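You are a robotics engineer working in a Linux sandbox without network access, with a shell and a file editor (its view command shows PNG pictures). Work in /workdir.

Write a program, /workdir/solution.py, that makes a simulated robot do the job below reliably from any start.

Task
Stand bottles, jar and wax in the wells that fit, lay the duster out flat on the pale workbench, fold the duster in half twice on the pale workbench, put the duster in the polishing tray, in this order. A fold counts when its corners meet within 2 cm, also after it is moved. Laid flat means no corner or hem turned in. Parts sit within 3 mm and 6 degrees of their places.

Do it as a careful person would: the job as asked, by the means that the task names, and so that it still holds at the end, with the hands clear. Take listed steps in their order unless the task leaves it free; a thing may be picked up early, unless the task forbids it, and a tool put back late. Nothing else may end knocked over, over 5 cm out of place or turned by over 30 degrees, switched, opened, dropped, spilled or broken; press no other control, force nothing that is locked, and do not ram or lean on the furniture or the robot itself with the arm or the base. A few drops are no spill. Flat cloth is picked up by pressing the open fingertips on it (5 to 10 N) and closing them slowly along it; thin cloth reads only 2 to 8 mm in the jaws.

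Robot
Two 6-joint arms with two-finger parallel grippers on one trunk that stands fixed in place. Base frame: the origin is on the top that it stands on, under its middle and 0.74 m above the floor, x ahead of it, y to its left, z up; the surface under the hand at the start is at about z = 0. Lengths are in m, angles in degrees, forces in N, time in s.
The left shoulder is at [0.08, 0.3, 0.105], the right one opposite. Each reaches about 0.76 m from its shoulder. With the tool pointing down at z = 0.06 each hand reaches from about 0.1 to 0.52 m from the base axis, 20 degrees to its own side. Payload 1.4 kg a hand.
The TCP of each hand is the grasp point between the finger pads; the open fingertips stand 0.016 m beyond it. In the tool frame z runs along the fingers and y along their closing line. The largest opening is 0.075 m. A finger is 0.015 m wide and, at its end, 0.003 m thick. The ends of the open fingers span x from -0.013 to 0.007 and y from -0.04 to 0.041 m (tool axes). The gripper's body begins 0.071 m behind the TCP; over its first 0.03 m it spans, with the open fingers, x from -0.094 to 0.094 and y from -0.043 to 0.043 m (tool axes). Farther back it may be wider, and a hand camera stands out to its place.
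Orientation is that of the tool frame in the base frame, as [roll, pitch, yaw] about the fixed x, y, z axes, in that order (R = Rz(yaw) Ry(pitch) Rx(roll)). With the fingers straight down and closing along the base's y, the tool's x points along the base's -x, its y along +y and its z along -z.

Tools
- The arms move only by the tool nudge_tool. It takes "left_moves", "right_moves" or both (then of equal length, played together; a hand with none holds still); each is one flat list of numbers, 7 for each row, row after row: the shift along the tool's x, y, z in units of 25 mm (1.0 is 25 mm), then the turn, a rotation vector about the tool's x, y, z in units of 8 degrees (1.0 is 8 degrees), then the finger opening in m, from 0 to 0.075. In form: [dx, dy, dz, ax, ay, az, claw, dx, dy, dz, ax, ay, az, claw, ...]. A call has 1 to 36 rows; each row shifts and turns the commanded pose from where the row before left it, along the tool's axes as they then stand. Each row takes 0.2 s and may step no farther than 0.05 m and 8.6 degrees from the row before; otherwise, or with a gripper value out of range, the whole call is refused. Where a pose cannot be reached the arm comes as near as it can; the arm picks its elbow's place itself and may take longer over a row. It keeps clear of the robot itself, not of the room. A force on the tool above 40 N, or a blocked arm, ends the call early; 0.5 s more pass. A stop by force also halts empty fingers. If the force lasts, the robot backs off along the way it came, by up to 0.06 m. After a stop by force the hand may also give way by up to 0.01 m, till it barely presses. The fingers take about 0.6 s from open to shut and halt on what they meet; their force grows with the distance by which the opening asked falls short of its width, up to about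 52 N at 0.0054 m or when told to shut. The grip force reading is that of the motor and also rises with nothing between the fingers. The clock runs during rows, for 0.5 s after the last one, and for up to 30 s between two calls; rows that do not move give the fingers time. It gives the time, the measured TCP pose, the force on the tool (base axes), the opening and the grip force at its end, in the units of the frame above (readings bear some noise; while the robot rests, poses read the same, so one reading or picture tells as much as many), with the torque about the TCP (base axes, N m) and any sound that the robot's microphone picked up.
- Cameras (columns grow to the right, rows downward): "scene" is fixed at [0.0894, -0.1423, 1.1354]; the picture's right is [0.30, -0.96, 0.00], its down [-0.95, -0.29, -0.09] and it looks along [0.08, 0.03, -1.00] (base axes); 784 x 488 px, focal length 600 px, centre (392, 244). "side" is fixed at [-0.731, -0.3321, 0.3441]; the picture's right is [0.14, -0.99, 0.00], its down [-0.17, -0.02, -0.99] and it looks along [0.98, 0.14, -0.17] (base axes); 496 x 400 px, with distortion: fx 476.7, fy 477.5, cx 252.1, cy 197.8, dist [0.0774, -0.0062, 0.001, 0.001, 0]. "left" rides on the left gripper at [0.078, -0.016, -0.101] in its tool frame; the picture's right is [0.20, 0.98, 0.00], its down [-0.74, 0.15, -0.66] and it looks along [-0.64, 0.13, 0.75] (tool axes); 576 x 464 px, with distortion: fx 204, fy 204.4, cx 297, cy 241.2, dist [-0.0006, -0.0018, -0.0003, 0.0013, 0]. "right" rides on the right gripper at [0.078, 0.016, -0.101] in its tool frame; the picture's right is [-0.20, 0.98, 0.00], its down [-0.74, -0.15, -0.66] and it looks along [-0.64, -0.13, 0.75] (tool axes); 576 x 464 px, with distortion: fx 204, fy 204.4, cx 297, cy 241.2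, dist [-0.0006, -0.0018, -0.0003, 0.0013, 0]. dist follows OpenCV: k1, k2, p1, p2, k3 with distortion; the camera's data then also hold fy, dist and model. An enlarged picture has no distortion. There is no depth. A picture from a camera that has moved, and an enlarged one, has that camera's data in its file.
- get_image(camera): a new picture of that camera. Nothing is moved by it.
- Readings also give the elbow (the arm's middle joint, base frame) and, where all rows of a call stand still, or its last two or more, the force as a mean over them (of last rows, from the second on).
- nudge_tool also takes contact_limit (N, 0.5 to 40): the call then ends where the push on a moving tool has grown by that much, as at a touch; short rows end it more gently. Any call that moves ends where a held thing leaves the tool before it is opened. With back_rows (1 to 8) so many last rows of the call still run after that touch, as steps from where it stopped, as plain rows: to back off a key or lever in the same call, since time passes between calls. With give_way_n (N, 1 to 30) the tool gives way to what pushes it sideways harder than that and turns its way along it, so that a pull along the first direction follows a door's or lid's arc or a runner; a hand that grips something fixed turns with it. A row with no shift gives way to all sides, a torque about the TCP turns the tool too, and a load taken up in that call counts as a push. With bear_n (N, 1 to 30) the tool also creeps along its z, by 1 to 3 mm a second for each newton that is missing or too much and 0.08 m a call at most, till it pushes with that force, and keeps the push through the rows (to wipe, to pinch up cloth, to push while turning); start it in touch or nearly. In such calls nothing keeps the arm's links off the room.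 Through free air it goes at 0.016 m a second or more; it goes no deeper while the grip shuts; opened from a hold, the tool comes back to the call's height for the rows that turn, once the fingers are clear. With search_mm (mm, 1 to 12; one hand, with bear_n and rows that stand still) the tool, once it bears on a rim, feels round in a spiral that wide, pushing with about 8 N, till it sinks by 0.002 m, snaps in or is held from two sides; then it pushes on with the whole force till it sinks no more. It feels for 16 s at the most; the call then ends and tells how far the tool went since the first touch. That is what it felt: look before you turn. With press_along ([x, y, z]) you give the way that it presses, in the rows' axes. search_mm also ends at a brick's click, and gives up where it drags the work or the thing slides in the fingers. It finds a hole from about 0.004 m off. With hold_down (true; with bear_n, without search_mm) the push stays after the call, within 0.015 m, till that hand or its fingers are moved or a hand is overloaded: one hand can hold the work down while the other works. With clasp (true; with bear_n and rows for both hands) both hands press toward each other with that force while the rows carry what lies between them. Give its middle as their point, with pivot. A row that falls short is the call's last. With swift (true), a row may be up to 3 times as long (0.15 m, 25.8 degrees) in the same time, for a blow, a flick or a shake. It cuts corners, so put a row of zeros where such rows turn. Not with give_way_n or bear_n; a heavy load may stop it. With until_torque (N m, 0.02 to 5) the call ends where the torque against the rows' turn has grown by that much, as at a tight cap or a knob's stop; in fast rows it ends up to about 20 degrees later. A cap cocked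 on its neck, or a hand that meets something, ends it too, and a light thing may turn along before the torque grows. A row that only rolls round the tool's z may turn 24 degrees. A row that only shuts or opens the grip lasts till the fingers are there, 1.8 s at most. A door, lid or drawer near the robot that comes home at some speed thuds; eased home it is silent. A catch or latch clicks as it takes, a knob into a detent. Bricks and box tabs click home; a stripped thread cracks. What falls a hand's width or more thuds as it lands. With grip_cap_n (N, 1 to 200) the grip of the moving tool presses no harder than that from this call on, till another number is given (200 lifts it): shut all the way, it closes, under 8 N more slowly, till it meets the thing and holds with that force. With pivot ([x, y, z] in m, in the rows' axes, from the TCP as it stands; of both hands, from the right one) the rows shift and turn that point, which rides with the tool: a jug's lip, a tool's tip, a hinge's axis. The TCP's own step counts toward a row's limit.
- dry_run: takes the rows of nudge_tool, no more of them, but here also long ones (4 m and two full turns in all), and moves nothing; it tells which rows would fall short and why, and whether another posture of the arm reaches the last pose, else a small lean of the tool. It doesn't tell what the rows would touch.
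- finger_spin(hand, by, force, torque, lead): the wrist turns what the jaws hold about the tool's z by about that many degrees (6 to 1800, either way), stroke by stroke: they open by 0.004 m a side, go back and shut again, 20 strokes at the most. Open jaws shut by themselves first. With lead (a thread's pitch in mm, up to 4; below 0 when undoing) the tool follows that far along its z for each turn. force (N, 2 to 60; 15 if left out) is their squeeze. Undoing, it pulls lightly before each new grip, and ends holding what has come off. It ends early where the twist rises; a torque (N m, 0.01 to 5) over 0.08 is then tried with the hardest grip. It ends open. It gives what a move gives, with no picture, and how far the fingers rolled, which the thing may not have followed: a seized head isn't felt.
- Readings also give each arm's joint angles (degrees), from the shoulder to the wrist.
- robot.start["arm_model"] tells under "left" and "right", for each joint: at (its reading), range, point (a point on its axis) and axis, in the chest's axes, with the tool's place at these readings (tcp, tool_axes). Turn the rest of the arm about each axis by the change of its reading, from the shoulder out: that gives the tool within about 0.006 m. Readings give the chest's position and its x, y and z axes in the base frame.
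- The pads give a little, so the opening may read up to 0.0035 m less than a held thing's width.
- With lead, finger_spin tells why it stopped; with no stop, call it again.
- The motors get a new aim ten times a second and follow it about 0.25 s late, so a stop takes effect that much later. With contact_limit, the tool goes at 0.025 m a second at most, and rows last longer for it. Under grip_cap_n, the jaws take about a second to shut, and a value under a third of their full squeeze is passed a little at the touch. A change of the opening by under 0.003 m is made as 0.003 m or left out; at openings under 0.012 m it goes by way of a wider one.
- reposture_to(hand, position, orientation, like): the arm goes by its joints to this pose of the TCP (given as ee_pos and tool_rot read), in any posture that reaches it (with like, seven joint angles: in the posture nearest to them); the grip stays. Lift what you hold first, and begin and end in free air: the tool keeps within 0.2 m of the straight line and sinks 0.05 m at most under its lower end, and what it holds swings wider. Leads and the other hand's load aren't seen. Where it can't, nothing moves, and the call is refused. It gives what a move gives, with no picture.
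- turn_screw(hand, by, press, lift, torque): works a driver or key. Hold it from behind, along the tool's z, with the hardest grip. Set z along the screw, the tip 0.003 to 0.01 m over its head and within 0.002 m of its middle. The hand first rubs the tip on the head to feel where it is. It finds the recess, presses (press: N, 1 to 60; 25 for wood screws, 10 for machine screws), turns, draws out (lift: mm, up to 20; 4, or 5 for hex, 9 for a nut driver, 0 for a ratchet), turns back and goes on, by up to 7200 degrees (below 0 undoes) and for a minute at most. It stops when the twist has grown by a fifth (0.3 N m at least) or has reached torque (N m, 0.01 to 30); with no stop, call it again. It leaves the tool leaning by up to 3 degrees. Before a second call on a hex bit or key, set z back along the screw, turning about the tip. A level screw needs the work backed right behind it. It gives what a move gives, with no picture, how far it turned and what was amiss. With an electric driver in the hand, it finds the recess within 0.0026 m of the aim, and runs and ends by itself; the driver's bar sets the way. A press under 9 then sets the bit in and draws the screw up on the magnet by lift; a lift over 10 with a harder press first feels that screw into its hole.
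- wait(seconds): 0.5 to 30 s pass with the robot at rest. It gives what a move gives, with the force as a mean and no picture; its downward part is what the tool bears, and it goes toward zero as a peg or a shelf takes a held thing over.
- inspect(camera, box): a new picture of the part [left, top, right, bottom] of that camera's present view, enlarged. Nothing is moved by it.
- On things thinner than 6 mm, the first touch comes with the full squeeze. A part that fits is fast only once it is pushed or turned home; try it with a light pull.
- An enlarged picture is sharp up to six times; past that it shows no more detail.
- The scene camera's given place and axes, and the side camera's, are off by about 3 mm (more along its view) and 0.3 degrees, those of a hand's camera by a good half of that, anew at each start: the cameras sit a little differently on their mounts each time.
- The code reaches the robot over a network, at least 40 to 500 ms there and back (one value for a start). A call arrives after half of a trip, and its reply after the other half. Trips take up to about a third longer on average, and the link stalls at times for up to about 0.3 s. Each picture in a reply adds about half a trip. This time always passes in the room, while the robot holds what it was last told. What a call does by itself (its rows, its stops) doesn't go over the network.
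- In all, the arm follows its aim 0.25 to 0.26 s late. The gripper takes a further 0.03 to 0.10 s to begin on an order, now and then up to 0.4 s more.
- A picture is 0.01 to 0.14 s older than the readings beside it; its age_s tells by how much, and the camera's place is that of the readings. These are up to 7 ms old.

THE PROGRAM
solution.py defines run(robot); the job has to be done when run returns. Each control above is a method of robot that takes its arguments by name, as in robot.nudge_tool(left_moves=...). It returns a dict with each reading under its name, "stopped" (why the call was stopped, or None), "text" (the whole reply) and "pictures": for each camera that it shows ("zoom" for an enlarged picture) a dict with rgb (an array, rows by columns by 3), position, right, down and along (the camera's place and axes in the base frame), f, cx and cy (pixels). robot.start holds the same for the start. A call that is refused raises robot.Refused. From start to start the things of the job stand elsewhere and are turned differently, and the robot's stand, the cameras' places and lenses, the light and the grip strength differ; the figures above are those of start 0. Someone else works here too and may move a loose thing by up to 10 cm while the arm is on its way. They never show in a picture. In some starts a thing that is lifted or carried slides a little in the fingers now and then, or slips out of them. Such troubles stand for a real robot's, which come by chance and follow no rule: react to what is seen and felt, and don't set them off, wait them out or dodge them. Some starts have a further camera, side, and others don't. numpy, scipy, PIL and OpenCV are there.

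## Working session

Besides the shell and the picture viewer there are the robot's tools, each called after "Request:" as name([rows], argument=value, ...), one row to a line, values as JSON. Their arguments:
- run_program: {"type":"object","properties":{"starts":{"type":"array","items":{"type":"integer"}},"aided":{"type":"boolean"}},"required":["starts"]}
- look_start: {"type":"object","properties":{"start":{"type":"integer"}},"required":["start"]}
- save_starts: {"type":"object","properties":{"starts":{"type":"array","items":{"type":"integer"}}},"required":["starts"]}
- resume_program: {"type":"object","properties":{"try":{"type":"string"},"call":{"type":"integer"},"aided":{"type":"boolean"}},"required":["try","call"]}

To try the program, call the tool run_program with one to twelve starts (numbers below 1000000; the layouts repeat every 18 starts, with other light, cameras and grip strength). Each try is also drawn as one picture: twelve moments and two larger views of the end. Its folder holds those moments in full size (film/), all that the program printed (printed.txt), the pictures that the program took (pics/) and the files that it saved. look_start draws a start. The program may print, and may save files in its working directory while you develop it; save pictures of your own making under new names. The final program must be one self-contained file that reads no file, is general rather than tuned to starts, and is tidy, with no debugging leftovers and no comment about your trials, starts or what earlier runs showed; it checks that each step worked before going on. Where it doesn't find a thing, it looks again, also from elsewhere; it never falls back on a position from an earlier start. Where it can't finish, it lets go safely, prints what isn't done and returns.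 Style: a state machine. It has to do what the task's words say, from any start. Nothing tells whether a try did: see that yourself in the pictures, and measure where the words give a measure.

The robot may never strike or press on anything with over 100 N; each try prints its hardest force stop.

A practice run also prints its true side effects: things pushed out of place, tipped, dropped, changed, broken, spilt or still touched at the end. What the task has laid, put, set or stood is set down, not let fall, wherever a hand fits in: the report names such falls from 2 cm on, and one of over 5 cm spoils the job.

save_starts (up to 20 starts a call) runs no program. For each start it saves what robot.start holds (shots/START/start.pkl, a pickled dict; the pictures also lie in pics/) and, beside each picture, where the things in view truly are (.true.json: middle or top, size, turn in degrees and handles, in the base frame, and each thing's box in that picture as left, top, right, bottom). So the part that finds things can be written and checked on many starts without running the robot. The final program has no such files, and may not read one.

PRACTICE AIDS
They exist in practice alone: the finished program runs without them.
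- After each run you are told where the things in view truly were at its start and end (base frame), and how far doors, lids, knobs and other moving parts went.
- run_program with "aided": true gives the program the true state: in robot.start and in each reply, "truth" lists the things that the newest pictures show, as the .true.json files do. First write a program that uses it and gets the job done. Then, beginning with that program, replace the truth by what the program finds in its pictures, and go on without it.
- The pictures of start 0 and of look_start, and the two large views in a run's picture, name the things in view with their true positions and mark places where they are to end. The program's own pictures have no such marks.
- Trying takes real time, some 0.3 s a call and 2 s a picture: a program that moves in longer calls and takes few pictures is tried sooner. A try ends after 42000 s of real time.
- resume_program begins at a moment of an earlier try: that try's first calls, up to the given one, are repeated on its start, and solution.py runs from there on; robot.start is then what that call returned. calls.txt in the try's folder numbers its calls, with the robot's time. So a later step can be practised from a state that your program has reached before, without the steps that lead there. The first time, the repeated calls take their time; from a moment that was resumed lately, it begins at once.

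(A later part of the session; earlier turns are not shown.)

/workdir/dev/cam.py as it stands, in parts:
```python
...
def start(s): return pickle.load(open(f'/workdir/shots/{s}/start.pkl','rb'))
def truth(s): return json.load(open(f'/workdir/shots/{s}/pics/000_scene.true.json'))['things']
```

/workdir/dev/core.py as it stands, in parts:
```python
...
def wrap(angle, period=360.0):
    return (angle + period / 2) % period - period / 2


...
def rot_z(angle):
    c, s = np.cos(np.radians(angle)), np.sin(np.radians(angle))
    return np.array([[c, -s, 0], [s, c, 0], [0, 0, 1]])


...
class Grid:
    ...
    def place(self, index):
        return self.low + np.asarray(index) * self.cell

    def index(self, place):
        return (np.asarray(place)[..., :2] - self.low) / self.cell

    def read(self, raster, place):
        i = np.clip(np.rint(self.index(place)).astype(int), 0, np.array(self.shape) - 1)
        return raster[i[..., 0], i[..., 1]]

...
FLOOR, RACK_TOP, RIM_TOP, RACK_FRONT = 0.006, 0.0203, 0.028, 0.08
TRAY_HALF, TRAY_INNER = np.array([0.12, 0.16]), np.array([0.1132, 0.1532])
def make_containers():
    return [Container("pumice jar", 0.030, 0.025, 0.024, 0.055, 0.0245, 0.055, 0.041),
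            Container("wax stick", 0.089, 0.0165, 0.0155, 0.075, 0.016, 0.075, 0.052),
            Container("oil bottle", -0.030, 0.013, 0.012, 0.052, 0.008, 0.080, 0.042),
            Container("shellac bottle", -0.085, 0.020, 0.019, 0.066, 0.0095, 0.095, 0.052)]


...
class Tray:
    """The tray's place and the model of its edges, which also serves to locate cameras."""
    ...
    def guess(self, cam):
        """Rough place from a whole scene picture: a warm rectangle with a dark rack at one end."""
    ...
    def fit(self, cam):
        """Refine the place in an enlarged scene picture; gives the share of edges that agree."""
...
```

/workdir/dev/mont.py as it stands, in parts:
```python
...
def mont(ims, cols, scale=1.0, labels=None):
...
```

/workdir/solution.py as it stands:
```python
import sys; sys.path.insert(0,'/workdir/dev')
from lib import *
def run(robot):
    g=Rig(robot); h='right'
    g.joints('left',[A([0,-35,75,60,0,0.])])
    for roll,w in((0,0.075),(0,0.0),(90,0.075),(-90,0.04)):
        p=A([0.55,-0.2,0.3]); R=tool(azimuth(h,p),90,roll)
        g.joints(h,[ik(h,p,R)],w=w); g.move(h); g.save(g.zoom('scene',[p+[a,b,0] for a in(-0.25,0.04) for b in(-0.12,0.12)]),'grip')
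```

```bash
cd /workdir; cat parts/10_base.py parts/20_arm.py
```

```text
"""Stand four containers in their wells, spread and fold a duster, and put it in the tray."""
import itertools

import cv2
import numpy as np
from scipy import ndimage
from scipy.optimize import least_squares

# ------------------------------------------------------------------ geometry

UP = np.array([0.0, 0.0, 1.0])


class Setback(Exception):
    """A step did not work out; the state machine decides what follows."""


def vec(*parts):
    return np.hstack(parts).astype(float)


def unit(v):
    v = np.asarray(v, float)
    return v / (np.linalg.norm(v) + 1e-12)


def dist(a, b):
    return float(np.linalg.norm(np.asarray(a, float) - b))


def wrap(angle, period=360.0):
    return (angle + period / 2) % period - period / 2


def heading(v):
    return float(np.degrees(np.arctan2(v[1], v[0])))


def toward(angle):
    return np.array([np.cos(np.radians(angle)), np.sin(np.radians(angle))])


def rot_x(angle):
    c, s = np.cos(np.radians(angle)), np.sin(np.radians(angle))
    return np.array([[1, 0, 0], [0, c, -s], [0, s, c]])


def rot_y(angle):
    c, s = np.cos(np.radians(angle)), np.sin(np.radians(angle))
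    return np.array([[c, 0, s], [0, 1, 0], [-s, 0, c]])


def rot_z(angle):
    c, s = np.cos(np.radians(angle)), np.sin(np.radians(angle))
    return np.array([[c, -s, 0], [s, c, 0], [0, 0, 1]])


def rot(vector):
    """Rotation matrix of a rotation vector in degrees."""
    return cv2.Rodrigues(np.radians(np.asarray(vector, float)))[0]


def rotvec(R):
    """Rotation vector of a rotation matrix, in degrees."""
    axis = np.array([R[2, 1] - R[1, 2], R[0, 2] - R[2, 0], R[1, 0] - R[0, 1]]) / 2
    sine = np.linalg.norm(axis)
    return axis * np.degrees(np.arctan2(sine, (np.trace(R) - 1) / 2)) / max(sine, 1e-12)


def upright(yaw):
    """Tool pointing straight down, its camera looking along the heading yaw."""
    return rot_z(yaw) @ np.diag([-1.0, 1.0, -1.0])


def leaning(yaw, lean, lean_heading):
    """As upright, with the fingertips swung out by lean toward lean_heading."""
    return rot_z(lean_heading) @ rot_y(-lean) @ upright(yaw - lean_heading)


# ------------------------------------------------------------------- cameras

def project(cam, points):
    d = np.asarray(points, float) - cam["position"]
    z = np.maximum(d @ cam["along"], 1e-4)
    x, y = d @ cam["right"] / z, d @ cam["down"] / z
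    if cam.get("dist") is not None:
        k1, k2, p1, p2, k3 = cam["dist"]
        xs, ys = np.clip(x, -2, 2), np.clip(y, -2, 2)
        r2 = xs * xs + ys * ys
        gain = 1 + r2 * (k1 + r2 * (k2 + r2 * k3))
        x, y = (x * gain + 2 * p1 * xs * ys + p2 * (r2 + 2 * xs * xs),
                y * gain + p1 * (r2 + 2 * ys * ys) + 2 * p2 * xs * ys)
    return np.stack([cam["f"] * x + cam["cx"], cam.get("fy", cam["f"]) * y + cam["cy"]], -1)


def in_picture(cam, pixels, border=0):
    rows, cols = cam["rgb"].shape[:2]
    return ((pixels > border) & (pixels < [cols - border, rows - border])).all(-1)


def sample(image, pixels):
    """Image values at pixel places given in an array of any shape."""
    shape = pixels.shape[:-1]
    flat = (pixels.reshape(-1, 2) - 0.5).astype(np.float32)
    count = len(flat)
    flat = np.vstack([flat, np.zeros((1000 - count % 1000, 2), np.float32)]).reshape(-1, 1000, 2)
    values = cv2.remap(image, flat[..., 0], flat[..., 1], cv2.INTER_LINEAR, borderMode=cv2.BORDER_REPLICATE)
    return values.reshape(-1, *image.shape[2:])[:count].reshape(*shape, *image.shape[2:])


def carried(cam, R, shift):
    """The camera after the rigid motion x -> R x + shift."""
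    return dict(cam, position=R @ cam["position"] + shift,
                right=R @ cam["right"], down=R @ cam["down"], along=R @ cam["along"])


def nudged(cam, change, pivot):
    """The camera shifted (mm) and turned (degrees) about a pivot."""
    R = rot(change[3:])
    return carried(cam, R, pivot - R @ pivot + change[:3] / 1000)


class Grid:
    """A top-down raster of part of the bench; rows run along x, columns along y."""

    def __init__(self, low, high, cell):
        self.low, self.cell = np.array(low, float), cell
        self.shape = tuple(np.ceil((np.array(high) - low) / cell).astype(int))

    def places(self):
        return self.place(np.moveaxis(np.indices(self.shape), 0, -1))

    def place(self, index):
        return self.low + np.asarray(index) * self.cell

    def index(self, place):
        return (np.asarray(place)[..., :2] - self.low) / self.cell

    def read(self, raster, place):
        i = np.clip(np.rint(self.index(place)).astype(int), 0, np.array(self.shape) - 1)
        return raster[i[..., 0], i[..., 1]]

    def picture(self, cam, z=0.0):
        """The camera's picture laid on the plane z, and which cells it covers."""
        points = np.dstack([self.places(), np.full(self.shape, z)])
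        pixels = project(cam, points)
        shrink = self.cell * cam["f"] / max(cam["position"][2], 0.1)
        rgb = cv2.GaussianBlur(cam["rgb"], (0, 0), 0.4 * shrink) if shrink > 1.5 else cam["rgb"]
        return sample(rgb, pixels), in_picture(cam, pixels, 1)


# ---------------------------------------------------------------------- arms

UPPER_ARM, FOREARM, FOREARM_BEND, WRIST = 0.264, 0.2523, 13.76, 0.0738
WRIST_TO_TCP = np.array([0.044, 0.0, 0.1667])
FINGERTIP = np.array([-0.003, 0.0, 0.016])
JOINT_LOW = np.array([-140.0, -80.0, 26.0, -83.0, -80.0, -113.0])
JOINT_HIGH = np.array([140.0, 112.0, 168.0, 83.0, 80.0, 113.0])
OPEN = 0.075
# Spread of the errors that an arm is calibrated for: joint zeros (degrees), base shift (mm),
# base tilt (degrees), elbow sag (degrees per metre of lever), camera mount (mm, degrees).
ERROR_SPREAD = vec([0.4, 0.5, 1.0, 3, 2.5, 3], [10, 8, 3], [0.25, 0.25], [2.0], [1.7] * 3, [0.2] * 3)


def chain(axis, q):
    """TCP, tool axes and the places of shoulder, elbow, wrist and hand for joint angles q."""
    turn = rot_z(q[0])
    shoulder = axis + 0.02 * turn[:, 0]
    elbow = shoulder + UPPER_ARM * turn @ rot_y(q[1])[:, 2]
    wrist = elbow + FOREARM * turn @ rot_y(q[1] + q[2] - FOREARM_BEND)[:, 2]
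    pitch = turn @ rot_y(q[1] + q[2] + q[3])
    hand = wrist + WRIST * pitch[:, 2]
    R = pitch @ rot_x(q[4]) @ rot_z(q[5])
    return hand + R @ WRIST_TO_TCP, R, (shoulder, elbow, wrist, hand)


def solve_chain(axis, p, R):
    """Joint angles for a pose, or None where it is too far."""
    hand = p - R @ WRIST_TO_TCP - axis
    yaw = heading(hand)
    local = rot_z(-yaw) @ R
    swing = np.degrees(np.arcsin(np.clip(-local[1, 2], -1, 1)))
    pitch = wrap(heading([local[2, 2], local[0, 2]]) - 120) + 120
    roll = heading((rot_x(-swing) @ rot_y(-pitch) @ local)[:, 0])
    out, up = vec(np.hypot(hand[0], hand[1]) - 0.02, hand[2]) - WRIST * toward(pitch)[::-1]
    cosine = (out ** 2 + up ** 2 - UPPER_ARM ** 2 - FOREARM ** 2) / (2 * UPPER_ARM * FOREARM)
    if abs(cosine) > 1:
        return None
    bend = np.degrees(np.arccos(cosine))
    shoulder = heading([up, out]) - heading(vec(UPPER_ARM, 0) + FOREARM * toward(bend))
    return vec(yaw, shoulder, bend + FOREARM_BEND, pitch - shoulder - bend - FOREARM_BEND, swing, roll)


def slack(q):
    """Degrees that the nearest joint has left to its limit."""
    return -90.0 if q is None else float(min((q - JOINT_LOW).min(), (JOINT_HIGH - q).min()))


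class Arm:
    """One arm, commanded in true poses; its calibration turns them into motor poses."""

    def __init__(self, rig, name):
        self.rig, self.name = rig, name
        self.side = 1 if name == "left" else -1
        self.axis = np.array([0.06, 0.3 * self.side, 0.105])
        self.errors = np.zeros(len(ERROR_SPREAD))
        self.sightings = []
        self.calibrated = False
        self.width = self.reading("width")
        self.aim = self.motor_pose()

    def reading(self, what):
        return self.rig.reply[f"{self.name}_{what}"]

    def motor_pose(self):
        roll, pitch, yaw = self.reading("tool_rot")
        return vec(self.reading("ee_pos")), rot_z(yaw) @ rot_y(pitch) @ rot_x(roll)

    def motor_joints(self, pose=None):
        return solve_chain(self.axis, *(pose or self.motor_pose()))

    def bearing(self, place):
        return heading(np.asarray(place)[:2] - self.axis[:2])

    def radius(self, place):
        return dist(np.asarray(place)[:2], self.axis[:2])

    @staticmethod
    def joint_errors(q, errors):
        lever = FOREARM * np.sin(np.radians(q[1] + q[2] - FOREARM_BEND)) + 0.1 * np.sin(np.radians(q[1:4].sum()))
        return errors[:6] + vec(0, 0, errors[11] * (lever - 0.25), 0, 0, 0)

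    def true_pose(self, q, errors=None):
        errors = self.errors if errors is None else errors
        p, R, _ = chain(self.axis, q + self.joint_errors(q, errors))
        tilt = rot(vec(errors[9:11], 0))
        return self.axis + tilt @ (p - self.axis) + errors[6:9] / 1000, tilt @ R

    def joints_for(self, p, R):
        untilt = rot(vec(-self.errors[9:11], 0))
        q = solve_chain(self.axis, self.axis + untilt @ (p - self.errors[6:9] / 1000 - self.axis), untilt @ R)
        return None if q is None else q - self.joint_errors(q, self.errors)

    def pose(self):
        return self.true_pose(self.motor_joints())

    def aimed(self):
        return self.true_pose(self.motor_joints(self.aim))

    def tip(self):
        p, R = self.pose()
        return p + R @ FINGERTIP

    def true_camera(self, cam, q, errors=None):
        """A picture of this hand's camera with the camera put where it truly was."""
        errors = self.errors if errors is None else errors
        p0, R0, _ = chain(self.axis, q)
        p, R = self.true_pose(q, errors)
        turn = R @ rot(errors[15:18]) @ R0.T
        offset = R0.T @ (cam["position"] - p0) + errors[12:15] / 1000
        return carried(cam, turn, p + R @ offset - turn @ cam["position"])

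    def learn(self, cam, q, seen, covariance):
        """Add a measured place of the hand camera and fit the arm's errors to all so far."""
        bare = [{k: c[k] for k in ("position", "right", "down", "along")} for c in (cam, seen)]
        weight = np.linalg.inv(np.linalg.cholesky(covariance + np.diag([0.6] * 3 + [0.04] * 3)))
        self.sightings.append((bare[0], q, bare[1], weight))
        self.errors = least_squares(self.misfit, self.errors, loss="soft_l1", f_scale=2.0,
                                    x_scale=ERROR_SPREAD).x

    def misfit(self, errors):
        parts = [errors / ERROR_SPREAD]
        for cam, q, seen, weight in self.sightings:
            model = self.true_camera(cam, q, errors)
            turn = sum(np.outer(model[k], seen[k]) for k in ("right", "down", "along"))
            parts.append(weight @ vec(1000 * (model["position"] - seen["position"]), rotvec(turn)))
        return np.concatenate(parts)

    def spheres(self, q, width):
        """Centres and radii of balls that enclose the arm; the fingers' ten come first."""
        p, R = self.true_pose(q)
        shoulder, elbow, wrist, hand = chain(self.axis, q)[2]
        crank = elbow + 0.06 * rot_z(q[0]) @ rot_y(q[1] + q[2] - 90)[:, 2]
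        finger = [(-0.003, 0.002, 0.008, 0.008), (-0.012, 0.005, -0.012, 0.014), (-0.008, 0.01, -0.036, 0.015),
                  (-0.04, 0.01, -0.035, 0.016), (-0.078, 0.01, -0.05, 0.016)]
        balls = [(x, s * (width / 2 + y), z, r) for x, y, z, r in finger for s in (-1, 1)]
        balls += [(x, y, -0.08, 0.026) for x in (-0.02, -0.07) for y in (-0.02, 0.02)]
        balls += [(0.085, -0.016 * self.side, -0.105, 0.02), (0.035, 0, -0.115, 0.015), (-0.044, 0, -0.12, 0.035)]
        balls = np.array(balls)
        links = [hand, wrist, elbow, crank] + [a + (b - a) * t for a, b in ((shoulder, elbow), (crank, wrist))
                                               for t in (0.25, 0.5, 0.75)]
        return (np.vstack([p + balls[:, :3] @ R.T, links]),
                vec(balls[:, 3], 0.045, 0.05, 0.055, 0.045, [0.04] * 6))

    def line(self, poses, step, turn, start=None):
        """Joint angles, one set for each row, along straight lines through true poses."""
        (p0, R0), path = start or self.aimed(), []
        for p1, R1 in poses:
            spin = rotvec(R0.T @ R1)
            count = int(max(1, np.ceil(dist(p0, p1) / step), np.ceil(np.linalg.norm(spin) / turn)))
            path += [self.joints_for(p0 + (p1 - p0) * k / count, R0 @ rot(spin * k / count))
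                     for k in range(1, count + 1)]
            p0, R0 = p1, R1
        return path

    def sweep(self, q0, q1):
        """Joint angles, one set for each row, along a straight line in joint space."""
        poses = [chain(self.axis, q0 + (q1 - q0) * k / 8)[:2] for k in range(9)]
        longest = max(max(dist(a[0], b[0]) / 0.044, np.linalg.norm(rotvec(a[1].T @ b[1])) / 8)
                      for a, b in zip(poses, poses[1:]))
        count = int(max(1, np.ceil(8 * longest)))
        return [q0 + (q1 - q0) * k / count for k in range(1, count + 1)]

    def rows(self, path, width):
        rows, (p0, R0) = [], self.aim
        for q in path:
            p1, R1, _ = chain(self.axis, q)
            rows.append([*(R0.T @ (p1 - p0) / 0.025), *(rotvec(R0.T @ R1) / 8), width])
            p0, R0 = p1, R1
        return rows

    def play(self, path, width=None, **options):
        """Run a joint path; gives why it was stopped, or None."""
        if min(slack(q) for q in path) < -2:
            raise Setback(f"the {self.name} arm cannot reach along its way")
        self.width = self.width if width is None else width
        for first in range(0, len(path), 36):
            part = path[first:first + 36]
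            stopped = self.rig.nudge(self.name, self.rows(part, self.width), **options)
            free = not stopped and not {"bear_n", "give_way_n"} & set(options)
            self.aim = chain(self.axis, part[-1])[:2] if free else self.motor_pose()
            if stopped:
                return stopped
        return None

    def follow(self, poses, step=0.04, turn=7.5, width=None, **options):
        return self.play(self.line(poses, step, turn), width, **options)

    def shift(self, by, **options):
        p, R = self.aimed()
        return self.follow([(p + by, R)], **options)

    def hold(self, width=None, rows=1, **options):
        """Stand still, with a new opening if one is given."""
        return self.play([self.motor_joints(self.aim)] * rows, width, **options)

    def settle(self, p, R, within=0.001):
        """Take out what the soft joints leave between the tool and a pose."""
        for _ in range(3):
            now, axes = self.pose()
            if dist(now, p) < within and np.linalg.norm(rotvec(axes.T @ R)) < 0.7:
                break
            self.aim = self.motor_pose()
            self.follow([(p, R)])


class Rig:
    """The robot's calls, with the last readings kept."""

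    def __init__(self, robot):
        self.robot, self.reply = robot, robot.start
        self.scene = robot.start["pictures"]["scene"]
        self.arms = [Arm(self, "left"), Arm(self, "right")]

    def nudge(self, name, rows, **options):
        self.reply = self.robot.nudge_tool(**{f"{name}_moves": [float(x) for row in rows for x in row]}, **options)
        return self.reply["stopped"]

    def wait(self, seconds):
        self.reply = self.robot.wait(seconds=seconds)

    def picture(self, camera):
        return self.robot.get_image(camera=camera)["pictures"][camera]

    def close_up(self, camera, view, points, pad=4):
        """An enlarged picture of the part of a view that holds the points."""
        size = np.array(view["rgb"].shape[1::-1])
        pixels = project(view, points)
        low = np.clip(pixels.min(0) - pad, 0, size - 24)
        high = np.clip(pixels.max(0) + pad, low + 24, size)
        return self.robot.inspect(camera=camera, box=[int(v) for v in (*low, *high)])["pictures"]["zoom"]
```

```bash
cd /workdir; cat parts/30_tray.py; cat dev/build.py dev/t4.py dev/cam.py dev/mont.py dev/mv.py
```

```text
# ------------------------------------------------------ the tray and its things

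class Container:
    """A round container: its well (in the tray's axes) and its outline, bottom up."""

    def __init__(self, name, well_x, well_radius, radius, shoulder, cap_radius, height, grip_height):
        self.name, self.well, self.well_radius = name, vec(well_x, 0.116), well_radius
        self.radius, self.shoulder, self.cap_radius = radius, shoulder, cap_radius
        self.height, self.grip_height = height, grip_height
        self.foot = None


FLOOR, RACK_TOP, RIM_TOP, RACK_FRONT = 0.006, 0.0203, 0.028, 0.08
TRAY_HALF, TRAY_INNER = np.array([0.12, 0.16]), np.array([0.1132, 0.1532])


def make_containers():
    return [Container("pumice jar", 0.030, 0.025, 0.024, 0.055, 0.0245, 0.055, 0.041),
            Container("wax stick", 0.089, 0.0165, 0.0155, 0.075, 0.016, 0.075, 0.052),
            Container("oil bottle", -0.030, 0.013, 0.012, 0.052, 0.008, 0.080, 0.042),
            Container("shellac bottle", -0.085, 0.020, 0.019, 0.066, 0.0095, 0.095, 0.052)]


def tints(rgb, blur):
    """Log brightness, redness and yellowness, which the light changes only by a constant."""
    r, g, b = np.moveaxis(np.log(cv2.GaussianBlur(rgb.astype(np.float32), (0, 0), blur) + 4), -1, 0)
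    return g, r - g, g - b


def edge_layers(rgb, blur):
    """The two images in which the tray's edges are sought: brightness and warmth."""
    light, red, yellow = tints(rgb, blur)
    return np.dstack([np.exp(light) / 100, 3 * red + 1.5 * yellow])


class Edges:
    """Points on a model's outlines, with normals, the layer that shows them and their sense."""

    def __init__(self):
        self.parts = []

    def add(self, points, normals, layer, sense, visible=True):
        count = len(points)
        rest = [np.broadcast_to(v, count) for v in (layer, sense, visible)]
        self.parts.append((points, np.broadcast_to(normals, points.shape), *rest))

    def arrays(self):
        return [np.concatenate(column) for column in zip(*self.parts)]


def on_level(points, eye, z):
    """Where the sight lines through the points cross the level z."""
    return points + (eye - points) * ((z - points[..., 2]) / (eye[2] - points[..., 2]))[..., None]


def hidden_by(points, eye, foot, radius, height):
    """Which points an upright cylinder hides from the eye."""
    low, run = points[:, :2], (on_level(points, eye, foot[2] + height) - points)[:, :2]
    t = np.clip(((foot[:2] - low) * run).sum(1) / ((run ** 2).sum(1) + 1e-12), 0, 1)
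    return np.linalg.norm(low + t[:, None] * run - foot[:2], axis=1) < radius


class Tray:
    """The tray's place and the model of its edges, which also serves to locate cameras."""

    def __init__(self, containers):
        self.containers = containers
        self.middle, self.yaw = None, 0.0

    def to_base(self, local):
        return np.asarray(local) @ rot_z(self.yaw).T + vec(self.middle, 0)

    def to_local(self, points):
        return (np.asarray(points) - vec(self.middle, 0)) @ rot_z(self.yaw)

    def outline(self, grow=0.0, z=0.0):
        return self.to_base([vec((TRAY_HALF + grow) * s, z) for s in ((1, 1), (-1, 1), (-1, -1), (1, -1))])

    def well(self, thing):
        return self.to_base(vec(thing.well, FLOOR))

    def gap(self, places):
        """Level distance of places from the tray's outside."""
        local = (np.asarray(places)[..., :2] - self.middle) @ rot_z(self.yaw)[:2, :2]
        return np.linalg.norm(np.maximum(abs(local) - TRAY_HALF, 0), axis=-1)

    def edges(self, eye):
        """The edges that show from the eye: points, normals, layers and senses, in the base frame."""
        eye_local, model = self.to_local(eye), Edges()
        ring = np.array([vec(toward(a), 0) for a in range(0, 360, 10)])

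        def over_rim(points):
            return (abs(on_level(points, eye_local, RIM_TOP)[:, :2]) < TRAY_INNER - 0.003).all(1)

        def straight(axis, at, z, ends, count):
            points = np.column_stack([np.full(count, at), np.linspace(*ends, count), np.full(count, z)])
            return points[:, [1, 0, 2]] if axis else points

        for thing in self.containers:
            top, bottom = (vec(thing.well, z) + thing.well_radius * ring for z in (RACK_TOP, FLOOR))
            past = [np.linalg.norm(on_level(p, eye_local, z)[:, :2] - thing.well, axis=1) - thing.well_radius
                    for p, z in ((top, FLOOR), (bottom, RACK_TOP))]
            model.add(top, ring, 0, np.sign(past[0]), (abs(past[0]) > 0.003) & over_rim(top))
            model.add(bottom, ring, 0, -1, (past[1] < -0.003) & over_rim(bottom))
        front = straight(1, RACK_FRONT, RACK_TOP if eye_local[1] > RACK_FRONT else FLOOR, (-0.1, 0.1), 30)
        model.add(front, [0, -1, 0], 0, 1, over_rim(front))
        for axis, sign in itertools.product((0, 1), (-1, 1)):
            normal, out = sign * np.eye(3)[axis], sign * eye_local[axis]
            if (axis, sign) != (1, -1):
                ends, count = ((-0.1, 0.1), 30) if axis else ((0.09, 0.143), 10)
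                z = RACK_TOP if out < TRAY_INNER[axis] else 0.026
                model.add(straight(axis, sign * TRAY_INNER[axis], z, ends, count), normal, 0, 1)
            span = TRAY_HALF[1 - axis] - 0.015
            z = 0.0236 if out < TRAY_HALF[axis] else 0.005
            model.add(straight(axis, sign * (TRAY_HALF[axis] + 0.0004), z, (-span, span), 32), normal, 1, -1)
        points, normals, layers, senses, visible = model.arrays()
        points, normals = self.to_base(points), normals @ rot_z(self.yaw).T
        for thing in self.containers:
            if thing.foot is not None:
                visible = visible & ~hidden_by(points, eye, thing.foot, thing.radius + 0.005, thing.height + 0.003)
        return points[visible], normals[visible], layers[visible], senses[visible]

    def guess(self, cam):
        """Rough place from a whole scene picture: a warm rectangle with a dark rack at one end."""
        grid = Grid([-0.05, -0.55], [0.75, 0.55], 0.004)
        rgb, seen = grid.picture(cam, 0.015)
        light, red, yellow = tints(rgb, 0.8)
        wood = seen & (yellow > np.percentile(yellow[seen], 45))
        warm = np.clip((red - np.median(red[wood])) / 0.1, -0.3, 1) * seen
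        rack = np.clip((np.median(light[wood]) - light) / 0.5, 0, 1) * np.clip(warm, 0, 1)
        cells = (np.moveaxis(np.indices((113, 113)), 0, -1) - 56) * grid.cell
        best = (-np.inf,)
        for yaw in range(0, 360, 3):
            local = cells @ rot_z(yaw)[:2, :2]
            inside = (abs(local) < TRAY_HALF).all(-1)
            around = (abs(local) < TRAY_HALF + 0.025).all(-1) & ~inside
            end = inside & (local[..., 1] > RACK_FRONT)
            score = sum(cv2.filter2D(layer.astype(np.float32), -1, (a / a.sum() - b / b.sum()).astype(np.float32))
                        for layer, a, b in ((warm, inside, around), (rack, end, inside & ~end)))
            if score.max() > best[0]:
                best = (score.max(), grid.place(np.unravel_index(score.argmax(), score.shape)), yaw)
        _, self.middle, self.yaw = best

    def fit(self, cam):
        """Refine the place in an enlarged scene picture; gives the share of edges that agree."""
        pixel = cam["f"] / cam["position"][2] / 1000
        for reach in (9, 5, 3, 1.5, 1):
            found = EdgeMatch(cam, self.edges(cam["position"]), max(reach * pixel, 2))
            if found.count < 40:
                return 0.0
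            pivot = vec(self.middle, 0)
            fit = least_squares(lambda x: found.misfit(nudged(cam, vec(x[:2], 0, 0, 0, x[2]), pivot)), np.zeros(3),
                                loss="cauchy", f_scale=max(0.5, reach * pixel / 5))
            self.middle, self.yaw = self.middle - fit.x[:2] / 1000, self.yaw - fit.x[2]
        return found.agreement(nudged(cam, vec(fit.x[:2], 0, 0, 0, fit.x[2]), pivot), max(1.0, 0.7 * pixel))

    def locate_camera(self, cam, pivot, spread, search):
        """Where a hand camera truly was, from the tray's edges: camera, covariance and agreement."""
        blocked = finger_mask(cam["rgb"])
        results = []
        for change in self.likely_turns(cam, pivot, blocked) if search else [np.zeros(6)]:
            for reach in (8, 5, 3, 2):
                now = nudged(cam, change, pivot)
                found = EdgeMatch(now, self.edges(now["position"]), reach, blocked)
                if found.count < 25:
                    break
                fit = least_squares(lambda x: vec(found.misfit(nudged(cam, x, pivot)), 0.4 * x / spread), change,
                                    loss="cauchy", f_scale=max(0.4, reach / 5))
                change = fit.x
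            else:
                now = nudged(cam, change, pivot)
                at_camera = np.eye(6)
                at_camera[:3, 3:] = np.radians(1000) * np.cross(np.eye(3), now["position"] - pivot).T
                covariance = at_camera @ np.linalg.inv(fit.jac.T @ fit.jac) @ at_camera.T * 0.5
                results.append((now, covariance, found.agreement(now, 0.8)))
        return max(results, key=lambda r: r[2], default=(cam, None, 0.0))

    def likely_turns(self, cam, pivot, blocked):
        """The few turns of a camera that bring the model's edges nearest to the picture's."""
        points, normals, layers, senses = self.edges(cam["position"])
        across = image_normals(cam, points, normals)
        steps = np.arange(-7.5, 7.6, 1.5)
        changes = np.array([vec(0, 0, 0, turn) for turn in itertools.product(steps, repeat=3)])
        pixels = np.array([project(nudged(cam, x, pivot), points) for x in changes])
        image = edge_layers(cam["rgb"], 2.5)
        jump = (sample(image, pixels + 3 * across) - sample(image, pixels - 3 * across))[:, np.arange(len(points)), layers]
        usable = in_picture(cam, pixels, 3) & (sample(blocked, pixels) == 0)
        chosen = []
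        for k in np.argsort(-(np.clip(jump * senses, -0.3, 0.3) * usable).sum(1)):
            if all(abs(changes[k] - other).max() > 2 for other in chosen):
                chosen.append(changes[k])
                if len(chosen) == 4:
                    break
        return chosen


def finger_mask(rgb):
    """The dark grey gripper in the lower part of a hand picture."""
    smooth = cv2.GaussianBlur(rgb.astype(np.float32), (0, 0), 1.5)
    most, least = smooth.max(2), smooth.min(2)
    mask = (most - least < 0.22 * most + 3) & (most < 110)
    mask[:int(0.41 * len(mask))] = False
    return cv2.dilate(mask.astype(np.uint8), np.ones((9, 9), np.uint8))


def image_normals(cam, points, normals):
    """Unit vectors in the picture across level edges, on the side of their normals."""
    pixels = project(cam, points)
    across = (project(cam, points + 1e-4 * np.cross(normals, UP)) - pixels)[:, ::-1] * [1, -1]
    across /= np.linalg.norm(across, axis=1, keepdims=True) + 1e-12
    return across * np.sign(((project(cam, points + 1e-4 * normals) - pixels) * across).sum(1))[:, None]


def strongest_steps(profiles, offsets):
    """Place and size of the steepest rise in each profile, favouring the middle."""
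    slope, offsets = profiles[:, 2:] - profiles[:, :-2], offsets[1:-1]
    k = np.clip((slope * np.exp(-0.5 * (offsets / offsets[-1]) ** 2)).argmax(1), 1, len(offsets) - 2)
    before, peak, after = (slope[np.arange(len(k)), k + d] for d in (-1, 0, 1))
    fine = 0.5 * (before - after) / np.minimum(before - 2 * peak + after, -1e-9)
    return offsets[k] + np.clip(fine, -1, 1) * (offsets[1] - offsets[0]), peak * (peak >= before) * (peak >= after)


class EdgeMatch:
    """A model's edge points paired with the edges found next to them in a picture."""

    def __init__(self, cam, edges, reach, blocked=None):
        pixels = project(cam, edges[0])
        usable = in_picture(cam, pixels, 3) & (True if blocked is None else sample(blocked, pixels) == 0)
        points, normals, layers, senses, pixels = (a[usable] for a in (*edges, pixels))
        across = image_normals(cam, points, normals)
        offsets = np.arange(-reach - 1, reach + 1.01, 0.5)
        profiles = sample(edge_layers(cam["rgb"], max(0.9, reach / 4)), pixels[:, None] + offsets[:, None] * across[:, None])
        place, size = strongest_steps(profiles[np.arange(len(points)), :, layers] * senses[:, None], offsets)
        good = size > 0.012
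        self.total, self.count = len(points), good.sum()
        self.points, self.across, self.pixels = points[good], across[good], (pixels + place[:, None] * across)[good]
        self.weight = (np.minimum(size / 0.06, 1) * np.where(layers == 1, 0.5, 1))[good]

    def distances(self, cam):
        return ((project(cam, self.points) - self.pixels) * self.across).sum(1)

    def misfit(self, cam):
        return self.distances(cam) * self.weight

    def agreement(self, cam, within):
        return float((abs(self.distances(cam)) < within).sum() / self.total)

import glob,sys
src=''.join(open(f).read() for f in sorted(glob.glob('/workdir/parts/*.py')))
open('/workdir/dev/core.py','w').write(src)
if len(sys.argv)>1: open('/workdir/solution.py','w').write(src)
import sys,glob,pickle,time; sys.path.insert(0,'/workdir/dev')
from core import *; import cam as C
for s in range(36):
    c=C.start(s)['pictures']['scene']; t=C.truth(s)[0]; tr=Tray(make_containers()); t0=time.time(); tr.guess(c); g=(tr.middle.copy(),tr.yaw); q=tr.fit(c)
    print(s,((g[0]-t['centre'][:2])*1000).round(),wrap(g[1]-t['yaw']),((tr.middle-t['centre'][:2])*1000).round(),round(wrap(tr.yaw-t['yaw']),1),round(q,2),end=' | ' if s%2==0 else '\n')
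print(time.time()-t0)
import numpy as np, cv2, pickle, json
def project(c,P):
    P=np.asarray(P,float); d=P-np.asarray(c['position'])
    z=np.maximum(d@np.asarray(c['along']),1e-4); x=d@np.asarray(c['right'])/z; y=d@np.asarray(c['down'])/z
    if c.get('dist') is not None:
        k1,k2,p1,p2,k3=c['dist']; r2=np.minimum(x*x+y*y,5); g=1+k1*r2+k2*r2*r2+k3*r2**3
        x,y=x*g+2*p1*x*y+p2*(r2+2*x*x), y*g+p1*(r2+2*y*y)+2*p2*x*y
    return np.stack([c['f']*x+c['cx'],c.get('fy',c['f'])*y+c['cy']],-1)
def ortho(c,x0,x1,y0,y1,res,z=0,img=None):
    xs=np.arange(x1,x0,-res); ys=np.arange(y1,y0,-res)
    X,Y=np.meshgrid(xs,ys,indexing='ij')
    uv=project(c,np.stack([X,Y,np.full_like(X,z)],-1)).astype(np.float32)-0.5
    return cv2.remap(c['rgb'] if img is None else img,uv[...,0],uv[...,1],cv2.INTER_LINEAR)
def load(path):
    c=json.load(open(path[:-4]+'.json')); c['rgb']=cv2.imread(path)[...,::-1].copy(); return c
def start(s): return pickle.load(open(f'/workdir/shots/{s}/start.pkl','rb'))
def truth(s): return json.load(open(f'/workdir/shots/{s}/pics/000_scene.true.json'))['things']
import cv2, numpy as np, sys
def mont(ims, cols, scale=1.0, labels=None):
    h=max(i.shape[0] for i in ims); w=max(i.shape[1] for i in ims)
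    rows=(len(ims)+cols-1)//cols
    out=np.zeros((rows*h,cols*w,3),np.uint8)
    for k,i in enumerate(ims):
        i=i.copy()
        if i.ndim==2: i=cv2.cvtColor(i,cv2.COLOR_GRAY2BGR)
        if labels: cv2.putText(i,str(labels[k]),(5,22),0,0.7,(0,0,255),2)
        out[(k//cols)*h:(k//cols)*h+i.shape[0],(k%cols)*w:(k%cols)*w+i.shape[1]]=i
    if scale!=1: out=cv2.resize(out,None,fx=scale,fy=scale,interpolation=cv2.INTER_AREA if scale<1 else cv2.INTER_CUBIC)
    return out
import sys,glob,os; sys.path.insert(0,'/workdir/dev')
from mont import *
run=sys.argv[1]; pat=sys.argv[2] if len(sys.argv)>2 else 'v*'; cols=int(sys.argv[3]) if len(sys.argv)>3 else 3; sc=float(sys.argv[4]) if len(sys.argv)>4 else 0.6
fs=[]
for r in sorted(glob.glob(f'/workdir/runs/{run}')):
  for p in pat.split(','): fs+=sorted(glob.glob(f'{r}/{p}.png')+glob.glob(f'{r}/{p}.jpg'))
a=int(sys.argv[5]) if len(sys.argv)>5 else 0; b=int(sys.argv[6]) if len(sys.argv)>6 else 40
print(len(fs)); fs=fs[a:b]
cv2.imwrite('/workdir/view/m.png',mont([cv2.imread(f) for f in fs],cols,sc,[(f.split('/')[3].split('start')[1]+':' if '*' in run else '')+os.path.basename(f)[:-4] for f in fs]))
```

```bash
cd /workdir; python3 - <<'E'
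import sys; sys.path.insert(0,'dev')
from mont import *; import cam as C
ims=[C.start(s)['pictures']['scene']['rgb'][...,::-1] for s in range(18)]
cv2.imwrite('view/m.png',mont(ims,4,0.5,list(range(18))))
for s in range(18):
    t=C.truth(s)
    print(s,[ (x['name'][:10],[round(v,2) for v in x.get('centre',x.get('top',[0,0,0]))]) for x in t if x['name'][:3] not in('she','oil','pum','wax')])
E
```

```text
0 [('polishing ', [0.23, -0.06, 0.01]), ('duster', [0.28, -0.54, 0.02]), ('pale workb', [0.34, -0.34, 0.0]), ('polishing ', [0.26, -0.06, 0.01]), ('bass port', [0.41, -0.25, -0.3]), ('tweeter', [0.41, -0.33, -0.31]), ('woofer', [0.41, -0.41, -0.3])]
1 [('polishing ', [0.24, -0.01, 0.01]), ('duster', [0.22, 0.58, 0.02]), ('pale workb', [0.06, 0.34, 0.0]), ('polishing ', [0.23, 0.03, 0.01])]
2 [('polishing ', [0.34, 0.06, 0.01]), ('duster', [0.3, 0.62, 0.02]), ('pale workb', [0.16, 0.34, 0.0]), ('polishing ', [0.36, 0.1, 0.01])]
3 [('polishing ', [0.31, 0.01, 0.01]), ('duster', [0.27, 0.51, 0.02]), ('pale workb', [0.21, 0.29, 0.0]), ('polishing ', [0.33, -0.02, 0.01]), ('yellow plu', [0.43, 0.7, 0.01])]
4 [('polishing ', [0.38, 0.02, 0.01]), ('duster', [0.23, 0.58, 0.02]), ('pale workb', [0.16, 0.34, 0.0]), ('polishing ', [0.38, 0.06, 0.01])]
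5 [('polishing ', [0.34, -0.05, 0.01]), ('duster', [0.13, 0.55, 0.02]), ('pale workb', [0.11, 0.29, 0.0]), ('polishing ', [0.34, -0.02, 0.01]), ('yellow plu', [0.34, 0.7, 0.01])]
6 [('polishing ', [0.36, -0.1, 0.01]), ('duster', [0.23, 0.63, 0.02]), ('pale workb', [0.16, 0.34, 0.0]), ('polishing ', [0.4, -0.11, 0.01])]
7 [('polishing ', [0.38, -0.03, 0.01]), ('duster', [0.31, 0.56, 0.02]), ('pale workb', [0.21, 0.29, 0.0]), ('polishing ', [0.34, -0.02, 0.01]), ('yellow plu', [0.43, 0.7, 0.01])]
8 [('polishing ', [0.32, 0.1, 0.01]), ('duster', [0.33, 0.65, 0.02]), ('polishing ', [0.29, 0.11, 0.01])]
9 [('polishing ', [0.24, -0.01, 0.01]), ('duster', [0.29, 0.57, 0.02]), ('pale workb', [0.16, 0.34, 0.0]), ('polishing ', [0.26, -0.04, 0.01])]
10 [('polishing ', [0.34, -0.13, 0.01]), ('duster', [0.3, 0.63, 0.02]), ('pale workb', [0.16, 0.34, 0.0]), ('polishing ', [0.33, -0.17, 0.01])]
11 [('polishing ', [0.28, 0.06, 0.01]), ('duster', [0.18, 0.56, 0.02]), ('pale workb', [0.16, 0.29, 0.0]), ('polishing ', [0.25, 0.07, 0.01]), ('yellow plu', [0.39, 0.7, 0.01])]
12 [('polishing ', [0.24, -0.01, 0.01]), ('duster', [0.27, -0.64, 0.03]), ('pale workb', [0.34, -0.34, 0.0]), ('polishing ', [0.24, -0.05, 0.01])]
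13 [('polishing ', [0.32, -0.05, 0.01]), ('duster', [0.28, 0.69, 0.05]), ('pale workb', [0.16, 0.4, 0.0]), ('polishing ', [0.28, -0.05, 0.01])]
14 [('polishing ', [0.33, 0.06, 0.01]), ('duster', [0.35, 0.47, 0.02]), ('pale workb', [0.21, 0.29, 0.0]), ('polishing ', [0.36, 0.08, 0.01]), ('yellow plu', [0.43, 0.7, 0.01])]
15 [('polishing ', [0.39, 0.13, 0.01]), ('duster', [0.3, 0.56, 0.02]), ('pale workb', [0.21, 0.4, 0.0]), ('polishing ', [0.41, 0.11, 0.01])]
16 [('polishing ', [0.42, -0.05, 0.01]), ('duster', [0.3, 0.49, 0.02]), ('pale workb', [0.21, 0.24, 0.0]), ('polishing ', [0.42, -0.08, 0.01]), ('yellow plu', [0.43, 0.65, 0.01]), ('yellow lea', [0.53, 0.68, 0.0]), ('yellow plu', [0.43, 0.71, 0.01])]
17 [('polishing ', [0.39, -0.06, 0.01]), ('duster', [0.33, 0.45, 0.02]), ('pale workb', [0.21, 0.24, 0.0]), ('polishing ', [0.41, -0.09, 0.01]), ('yellow plu', [0.43, 0.65, 0.01]), ('yellow lea', [0.53, 0.68, 0.0]), ('yellow plu', [0.43, 0.71, 0.01])]
```

View /workdir/view/m.png

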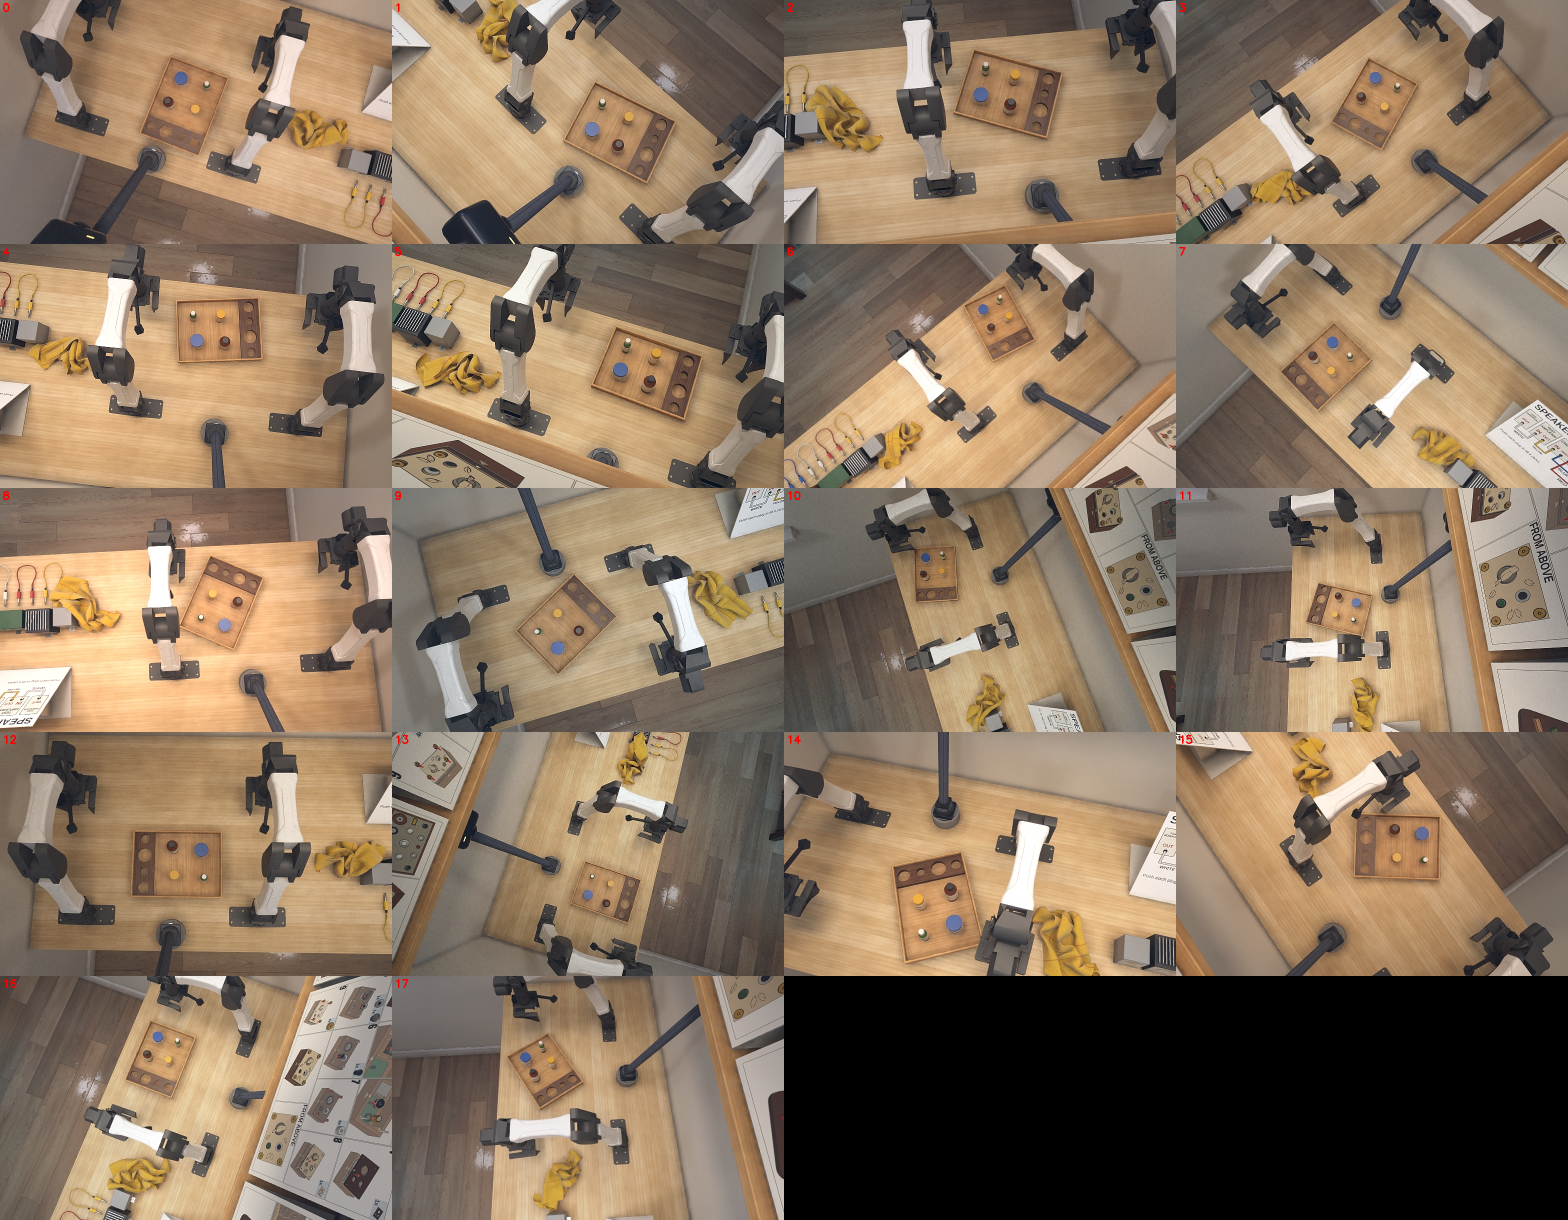

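```bash
cd /workdir; python3 - <<'E'
import re
p='parts/30_tray.py'; s=open(p).read()
old=s[s.index("        best = (-np.inf,)\n"):s.index("    def fit(self, cam):")]
new='''        rough = []
        for yaw in range(0, 360, 3):
            local = cells @ rot_z(yaw)[:2, :2]
            inside = (abs(local) < TRAY_HALF).all(-1)
            around = (abs(local) < TRAY_HALF + 0.025).all(-1) & ~inside
            end = inside & (local[..., 1] > RACK_FRONT)
            score = sum(cv2.filter2D(layer.astype(np.float32), -1, (a / a.sum() - b / b.sum()).astype(np.float32))
                        for layer, a, b in ((warm, inside, around), (rack, end, inside & ~end)))
            rough.append((score.max(), grid.place(np.unravel_index(score.argmax(), score.shape)), yaw))
        fits = []
        while rough:
            _, self.middle, self.yaw = max(rough, key=lambda r: r[0])
            rough = [r for r in rough if abs(wrap(r[2] - self.yaw)) > 25]
            fits.append((self.fit(cam), self.middle, self.yaw))
        agreement, self.middle, self.yaw = max(fits, key=lambda f: f[0])
        return agreement

'''
s=s.replace(old,new).replace('''    def guess(self, cam):
        """Rough place from a whole scene picture: a warm rectangle with a dark rack at one end."""''','''    def find(self, cam):
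        """Search a whole scene picture for a warm rectangle with a dark rack at one end."""''')
open(p,'w').write(s)
E
python3 dev/build.py; cat > dev/t4.py <<'E'
import sys,glob,pickle,time; sys.path.insert(0,'/workdir/dev')
from core import *; import cam as C
for s in range(36):
    c=C.start(s)['pictures']['scene']; t=C.truth(s)[0]; tr=Tray(make_containers()); t0=time.time(); q=tr.find(c)
    print(s,((tr.middle-t['centre'][:2])*1000).round(),round(wrap(tr.yaw-t['yaw']),1),round(q,2),end=' | ' if s%3<2 else '\n')
print(time.time()-t0)
E
python3 dev/t4.py; ls runs/009_start1 | head -50; cat runs/009_start1/v003*left.json 2>/dev/null | head -50
```

```text
0 [-0.  2.] 0.0 0.85 | 1 [6. 2.] 0.2 0.86 | 2 [ 5. -4.] 0.4 0.8
3 [-3.  2.] -0.4 0.68 | 4 [-4.  8.] 0.6 0.74 | 5 [-1. -1.] 0.2 0.77
6 [-0. -1.] -0.1 0.68 | 7 [ 0. -9.] 0.3 0.8 | 8 [3. 0.] 0.7 0.67
9 [3. 1.] -0.3 0.9 | 10 [ 2. -1.] -0.7 0.79 | 11 [5. 2.] -0.3 0.74
12 [0. 4.] 0.3 0.64 | 13 [-2. -2.] 0.5 0.69 | 14 [2. 7.] -0.3 0.87
15 [ 6. -5.] -0.2 0.71 | 16 [ 8. -3.] -1.0 0.7 | 17 [-9.  3.] -1.4 0.75
18 [2. 3.] -0.1 0.72 | 19 [-4. -1.] 0.9 0.61 | 20 [ 6. -7.] 0.3 0.73
21 [-6. -4.] -0.2 0.68 | 22 [-2. -5.] 0.5 0.87 | 23 [ 0. -7.] 0.2 0.78
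24 [-3.  6.] -0.7 0.6 | 25 [-11.  -0.] 0.4 0.91 | 26 [ 1. -4.] 1.3 0.62
27 [-0.  7.] -0.5 0.76 | 28 [2. 0.] -0.2 0.73 | 29 [ 6. -3.] 0.5 0.65
30 [-2.  1.] -0.2 0.77 | 31 [5. 4.] 0.3 0.72 | 32 [2. 0.] -0.3 0.73
33 [-1.  4.] -0.2 0.57 | 34 [-1.  5.] -0.7 0.7 | 35 [-2.  0.] -0.7 0.72
1.3211922645568848
calls.txt
film
film.png
pics
printed.txt
solution.py
v001_scene.json
v001_scene.png
v002_tray.json
v002_tray.png
v003_left.json
v003_left.png
v004_left.json
v004_left.png
v005_left.json
v005_left.png
v006_left.json
v006_left.png
v007_left.json
v007_left.png
v008_left.json
v008_left.png
v009_left.json
v009_left.png
v010_left.json
v010_left.png
v011_left.json
v011_left.png
v012_left.json
v012_left.png
v013_left.json
v013_left.png
v014_left.json
v014_left.png
v015_left.json
v015_left.png
v016_left.json
v016_left.png
v017_left.json
v017_left.png
v018_left.json
v018_left.png
v019_left.json
v019_left.png
v020_left.json
v020_left.png
v021_left.json
v021_left.png
v022_left.json
v022_left.png
{"position": [0.0949, 0.3228, 0.2501], "right": [0.2721, 0.9499, 0.154], "down": [0.445, -0.2661, 0.8551], "along": [0.8532, -0.1641, -0.4951], "f": 204.0, "cx": 297.0, "cy": 241.2, "fy": 204.4, "dist": [-0.0006, -0.0018, -0.0003, 0.0013, 0.0], "model": "radial", "age_s": 0.083, "truth": [{"name": "polishing tray", "centre": [0.242, -0.007, 0.014], "size": [0.24, 0.32, 0.028], "yaw": -164.0, "tilt": 0, "foot_top_z": [0.0, 0.028]}, {"name": "shellac bottle", "centre": [0.193, -0.037, 0.054], "size": [0.039, 0.039, 0.095], "yaw": -164.0, "tilt": 0, "foot_top_z": [0.006, 0.101]}, {"name": "oil bottle", "centre": [0.263, 0.098, 0.046], "size": [0.025, 0.025, 0.08], "yaw": -164.0, "tilt": 0, "foot_top_z": [0.006, 0.086]}, {"name": "pumice jar", "centre": [0.175, 0.061, 0.034], "size": [0.049, 0.049, 0.055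], "yaw": -164.0, "tilt": 0, "foot_top_z": [0.006, 0.061]}, {"name": "wax stick", "centre": [0.286, 0.0, 0.044], "size": [0.032, 0.032, 0.075], "yaw": -164.0, "tilt": 0, "foot_top_z": [0.006, 0.081]}, {"name": "duster", "centre": [0.223, 0.576, 0.02], "corners": [[0.358, 0.639, 0.002], [0.323, 0.682, 0.006], [0.114, 0.543, 0.001], [0.142, 0.477, 0.001]], "top_z": 0.063, "own_corners": [[0.174, 0.469, 0.001], [0.145, 0.593, 0.001], [0.358, 0.639, 0.002], [0.277, 0.607, 0.062]], "lies_open": 0.25}, {"name": "pale workbench", "top": [0.06, 0.345, 0.0], "size": [1.65, 0.78], "yaw": -90.0}, {"name": "polishing tray", "top": [0.232, 0.027, 0.006], "size": [0.224, 0.232], "yaw": -164.0}], "r": {"left_ee_pos": [0.2015, 0.3033, 0.1812], "left_tool_rot": [167.0, 16.4, 148.9], "left_contact_force": [1.4, -0.1, 1.4], "left_mean force": [0.77, -0.66, 1.45], "left_wrist_torque": [-0.05, -0.02, 0.02], "left_width": 0.0749, "left_grasp_force": 0.0, "left_joint angles": [12.7, -35.8, 0.0, 116.3, 79.9, 97.3, -17.8], "left_elbow": [-0.0709, 0.329, 0.319], "right_ee_pos": [0.2679, -0.299, 0.4619], "right_tool_rot": [179.8, 79.6, 180.0], "right_contact_force": [1.0, -0.5, 2.0], "right_mean force": [-0.1, -0.18, 1.75], "right_wrist_torque": [0.06, 0.02, 0.0], "right_width": 0.0749, "right_grasp_force": 0.1, "right_joint angles": [0.7, -34.8, 0.0, 74.5, 60.7, 90.6, 0.1], "right_elbow": [-0.071, -0.3022, 0.3219]}}
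```

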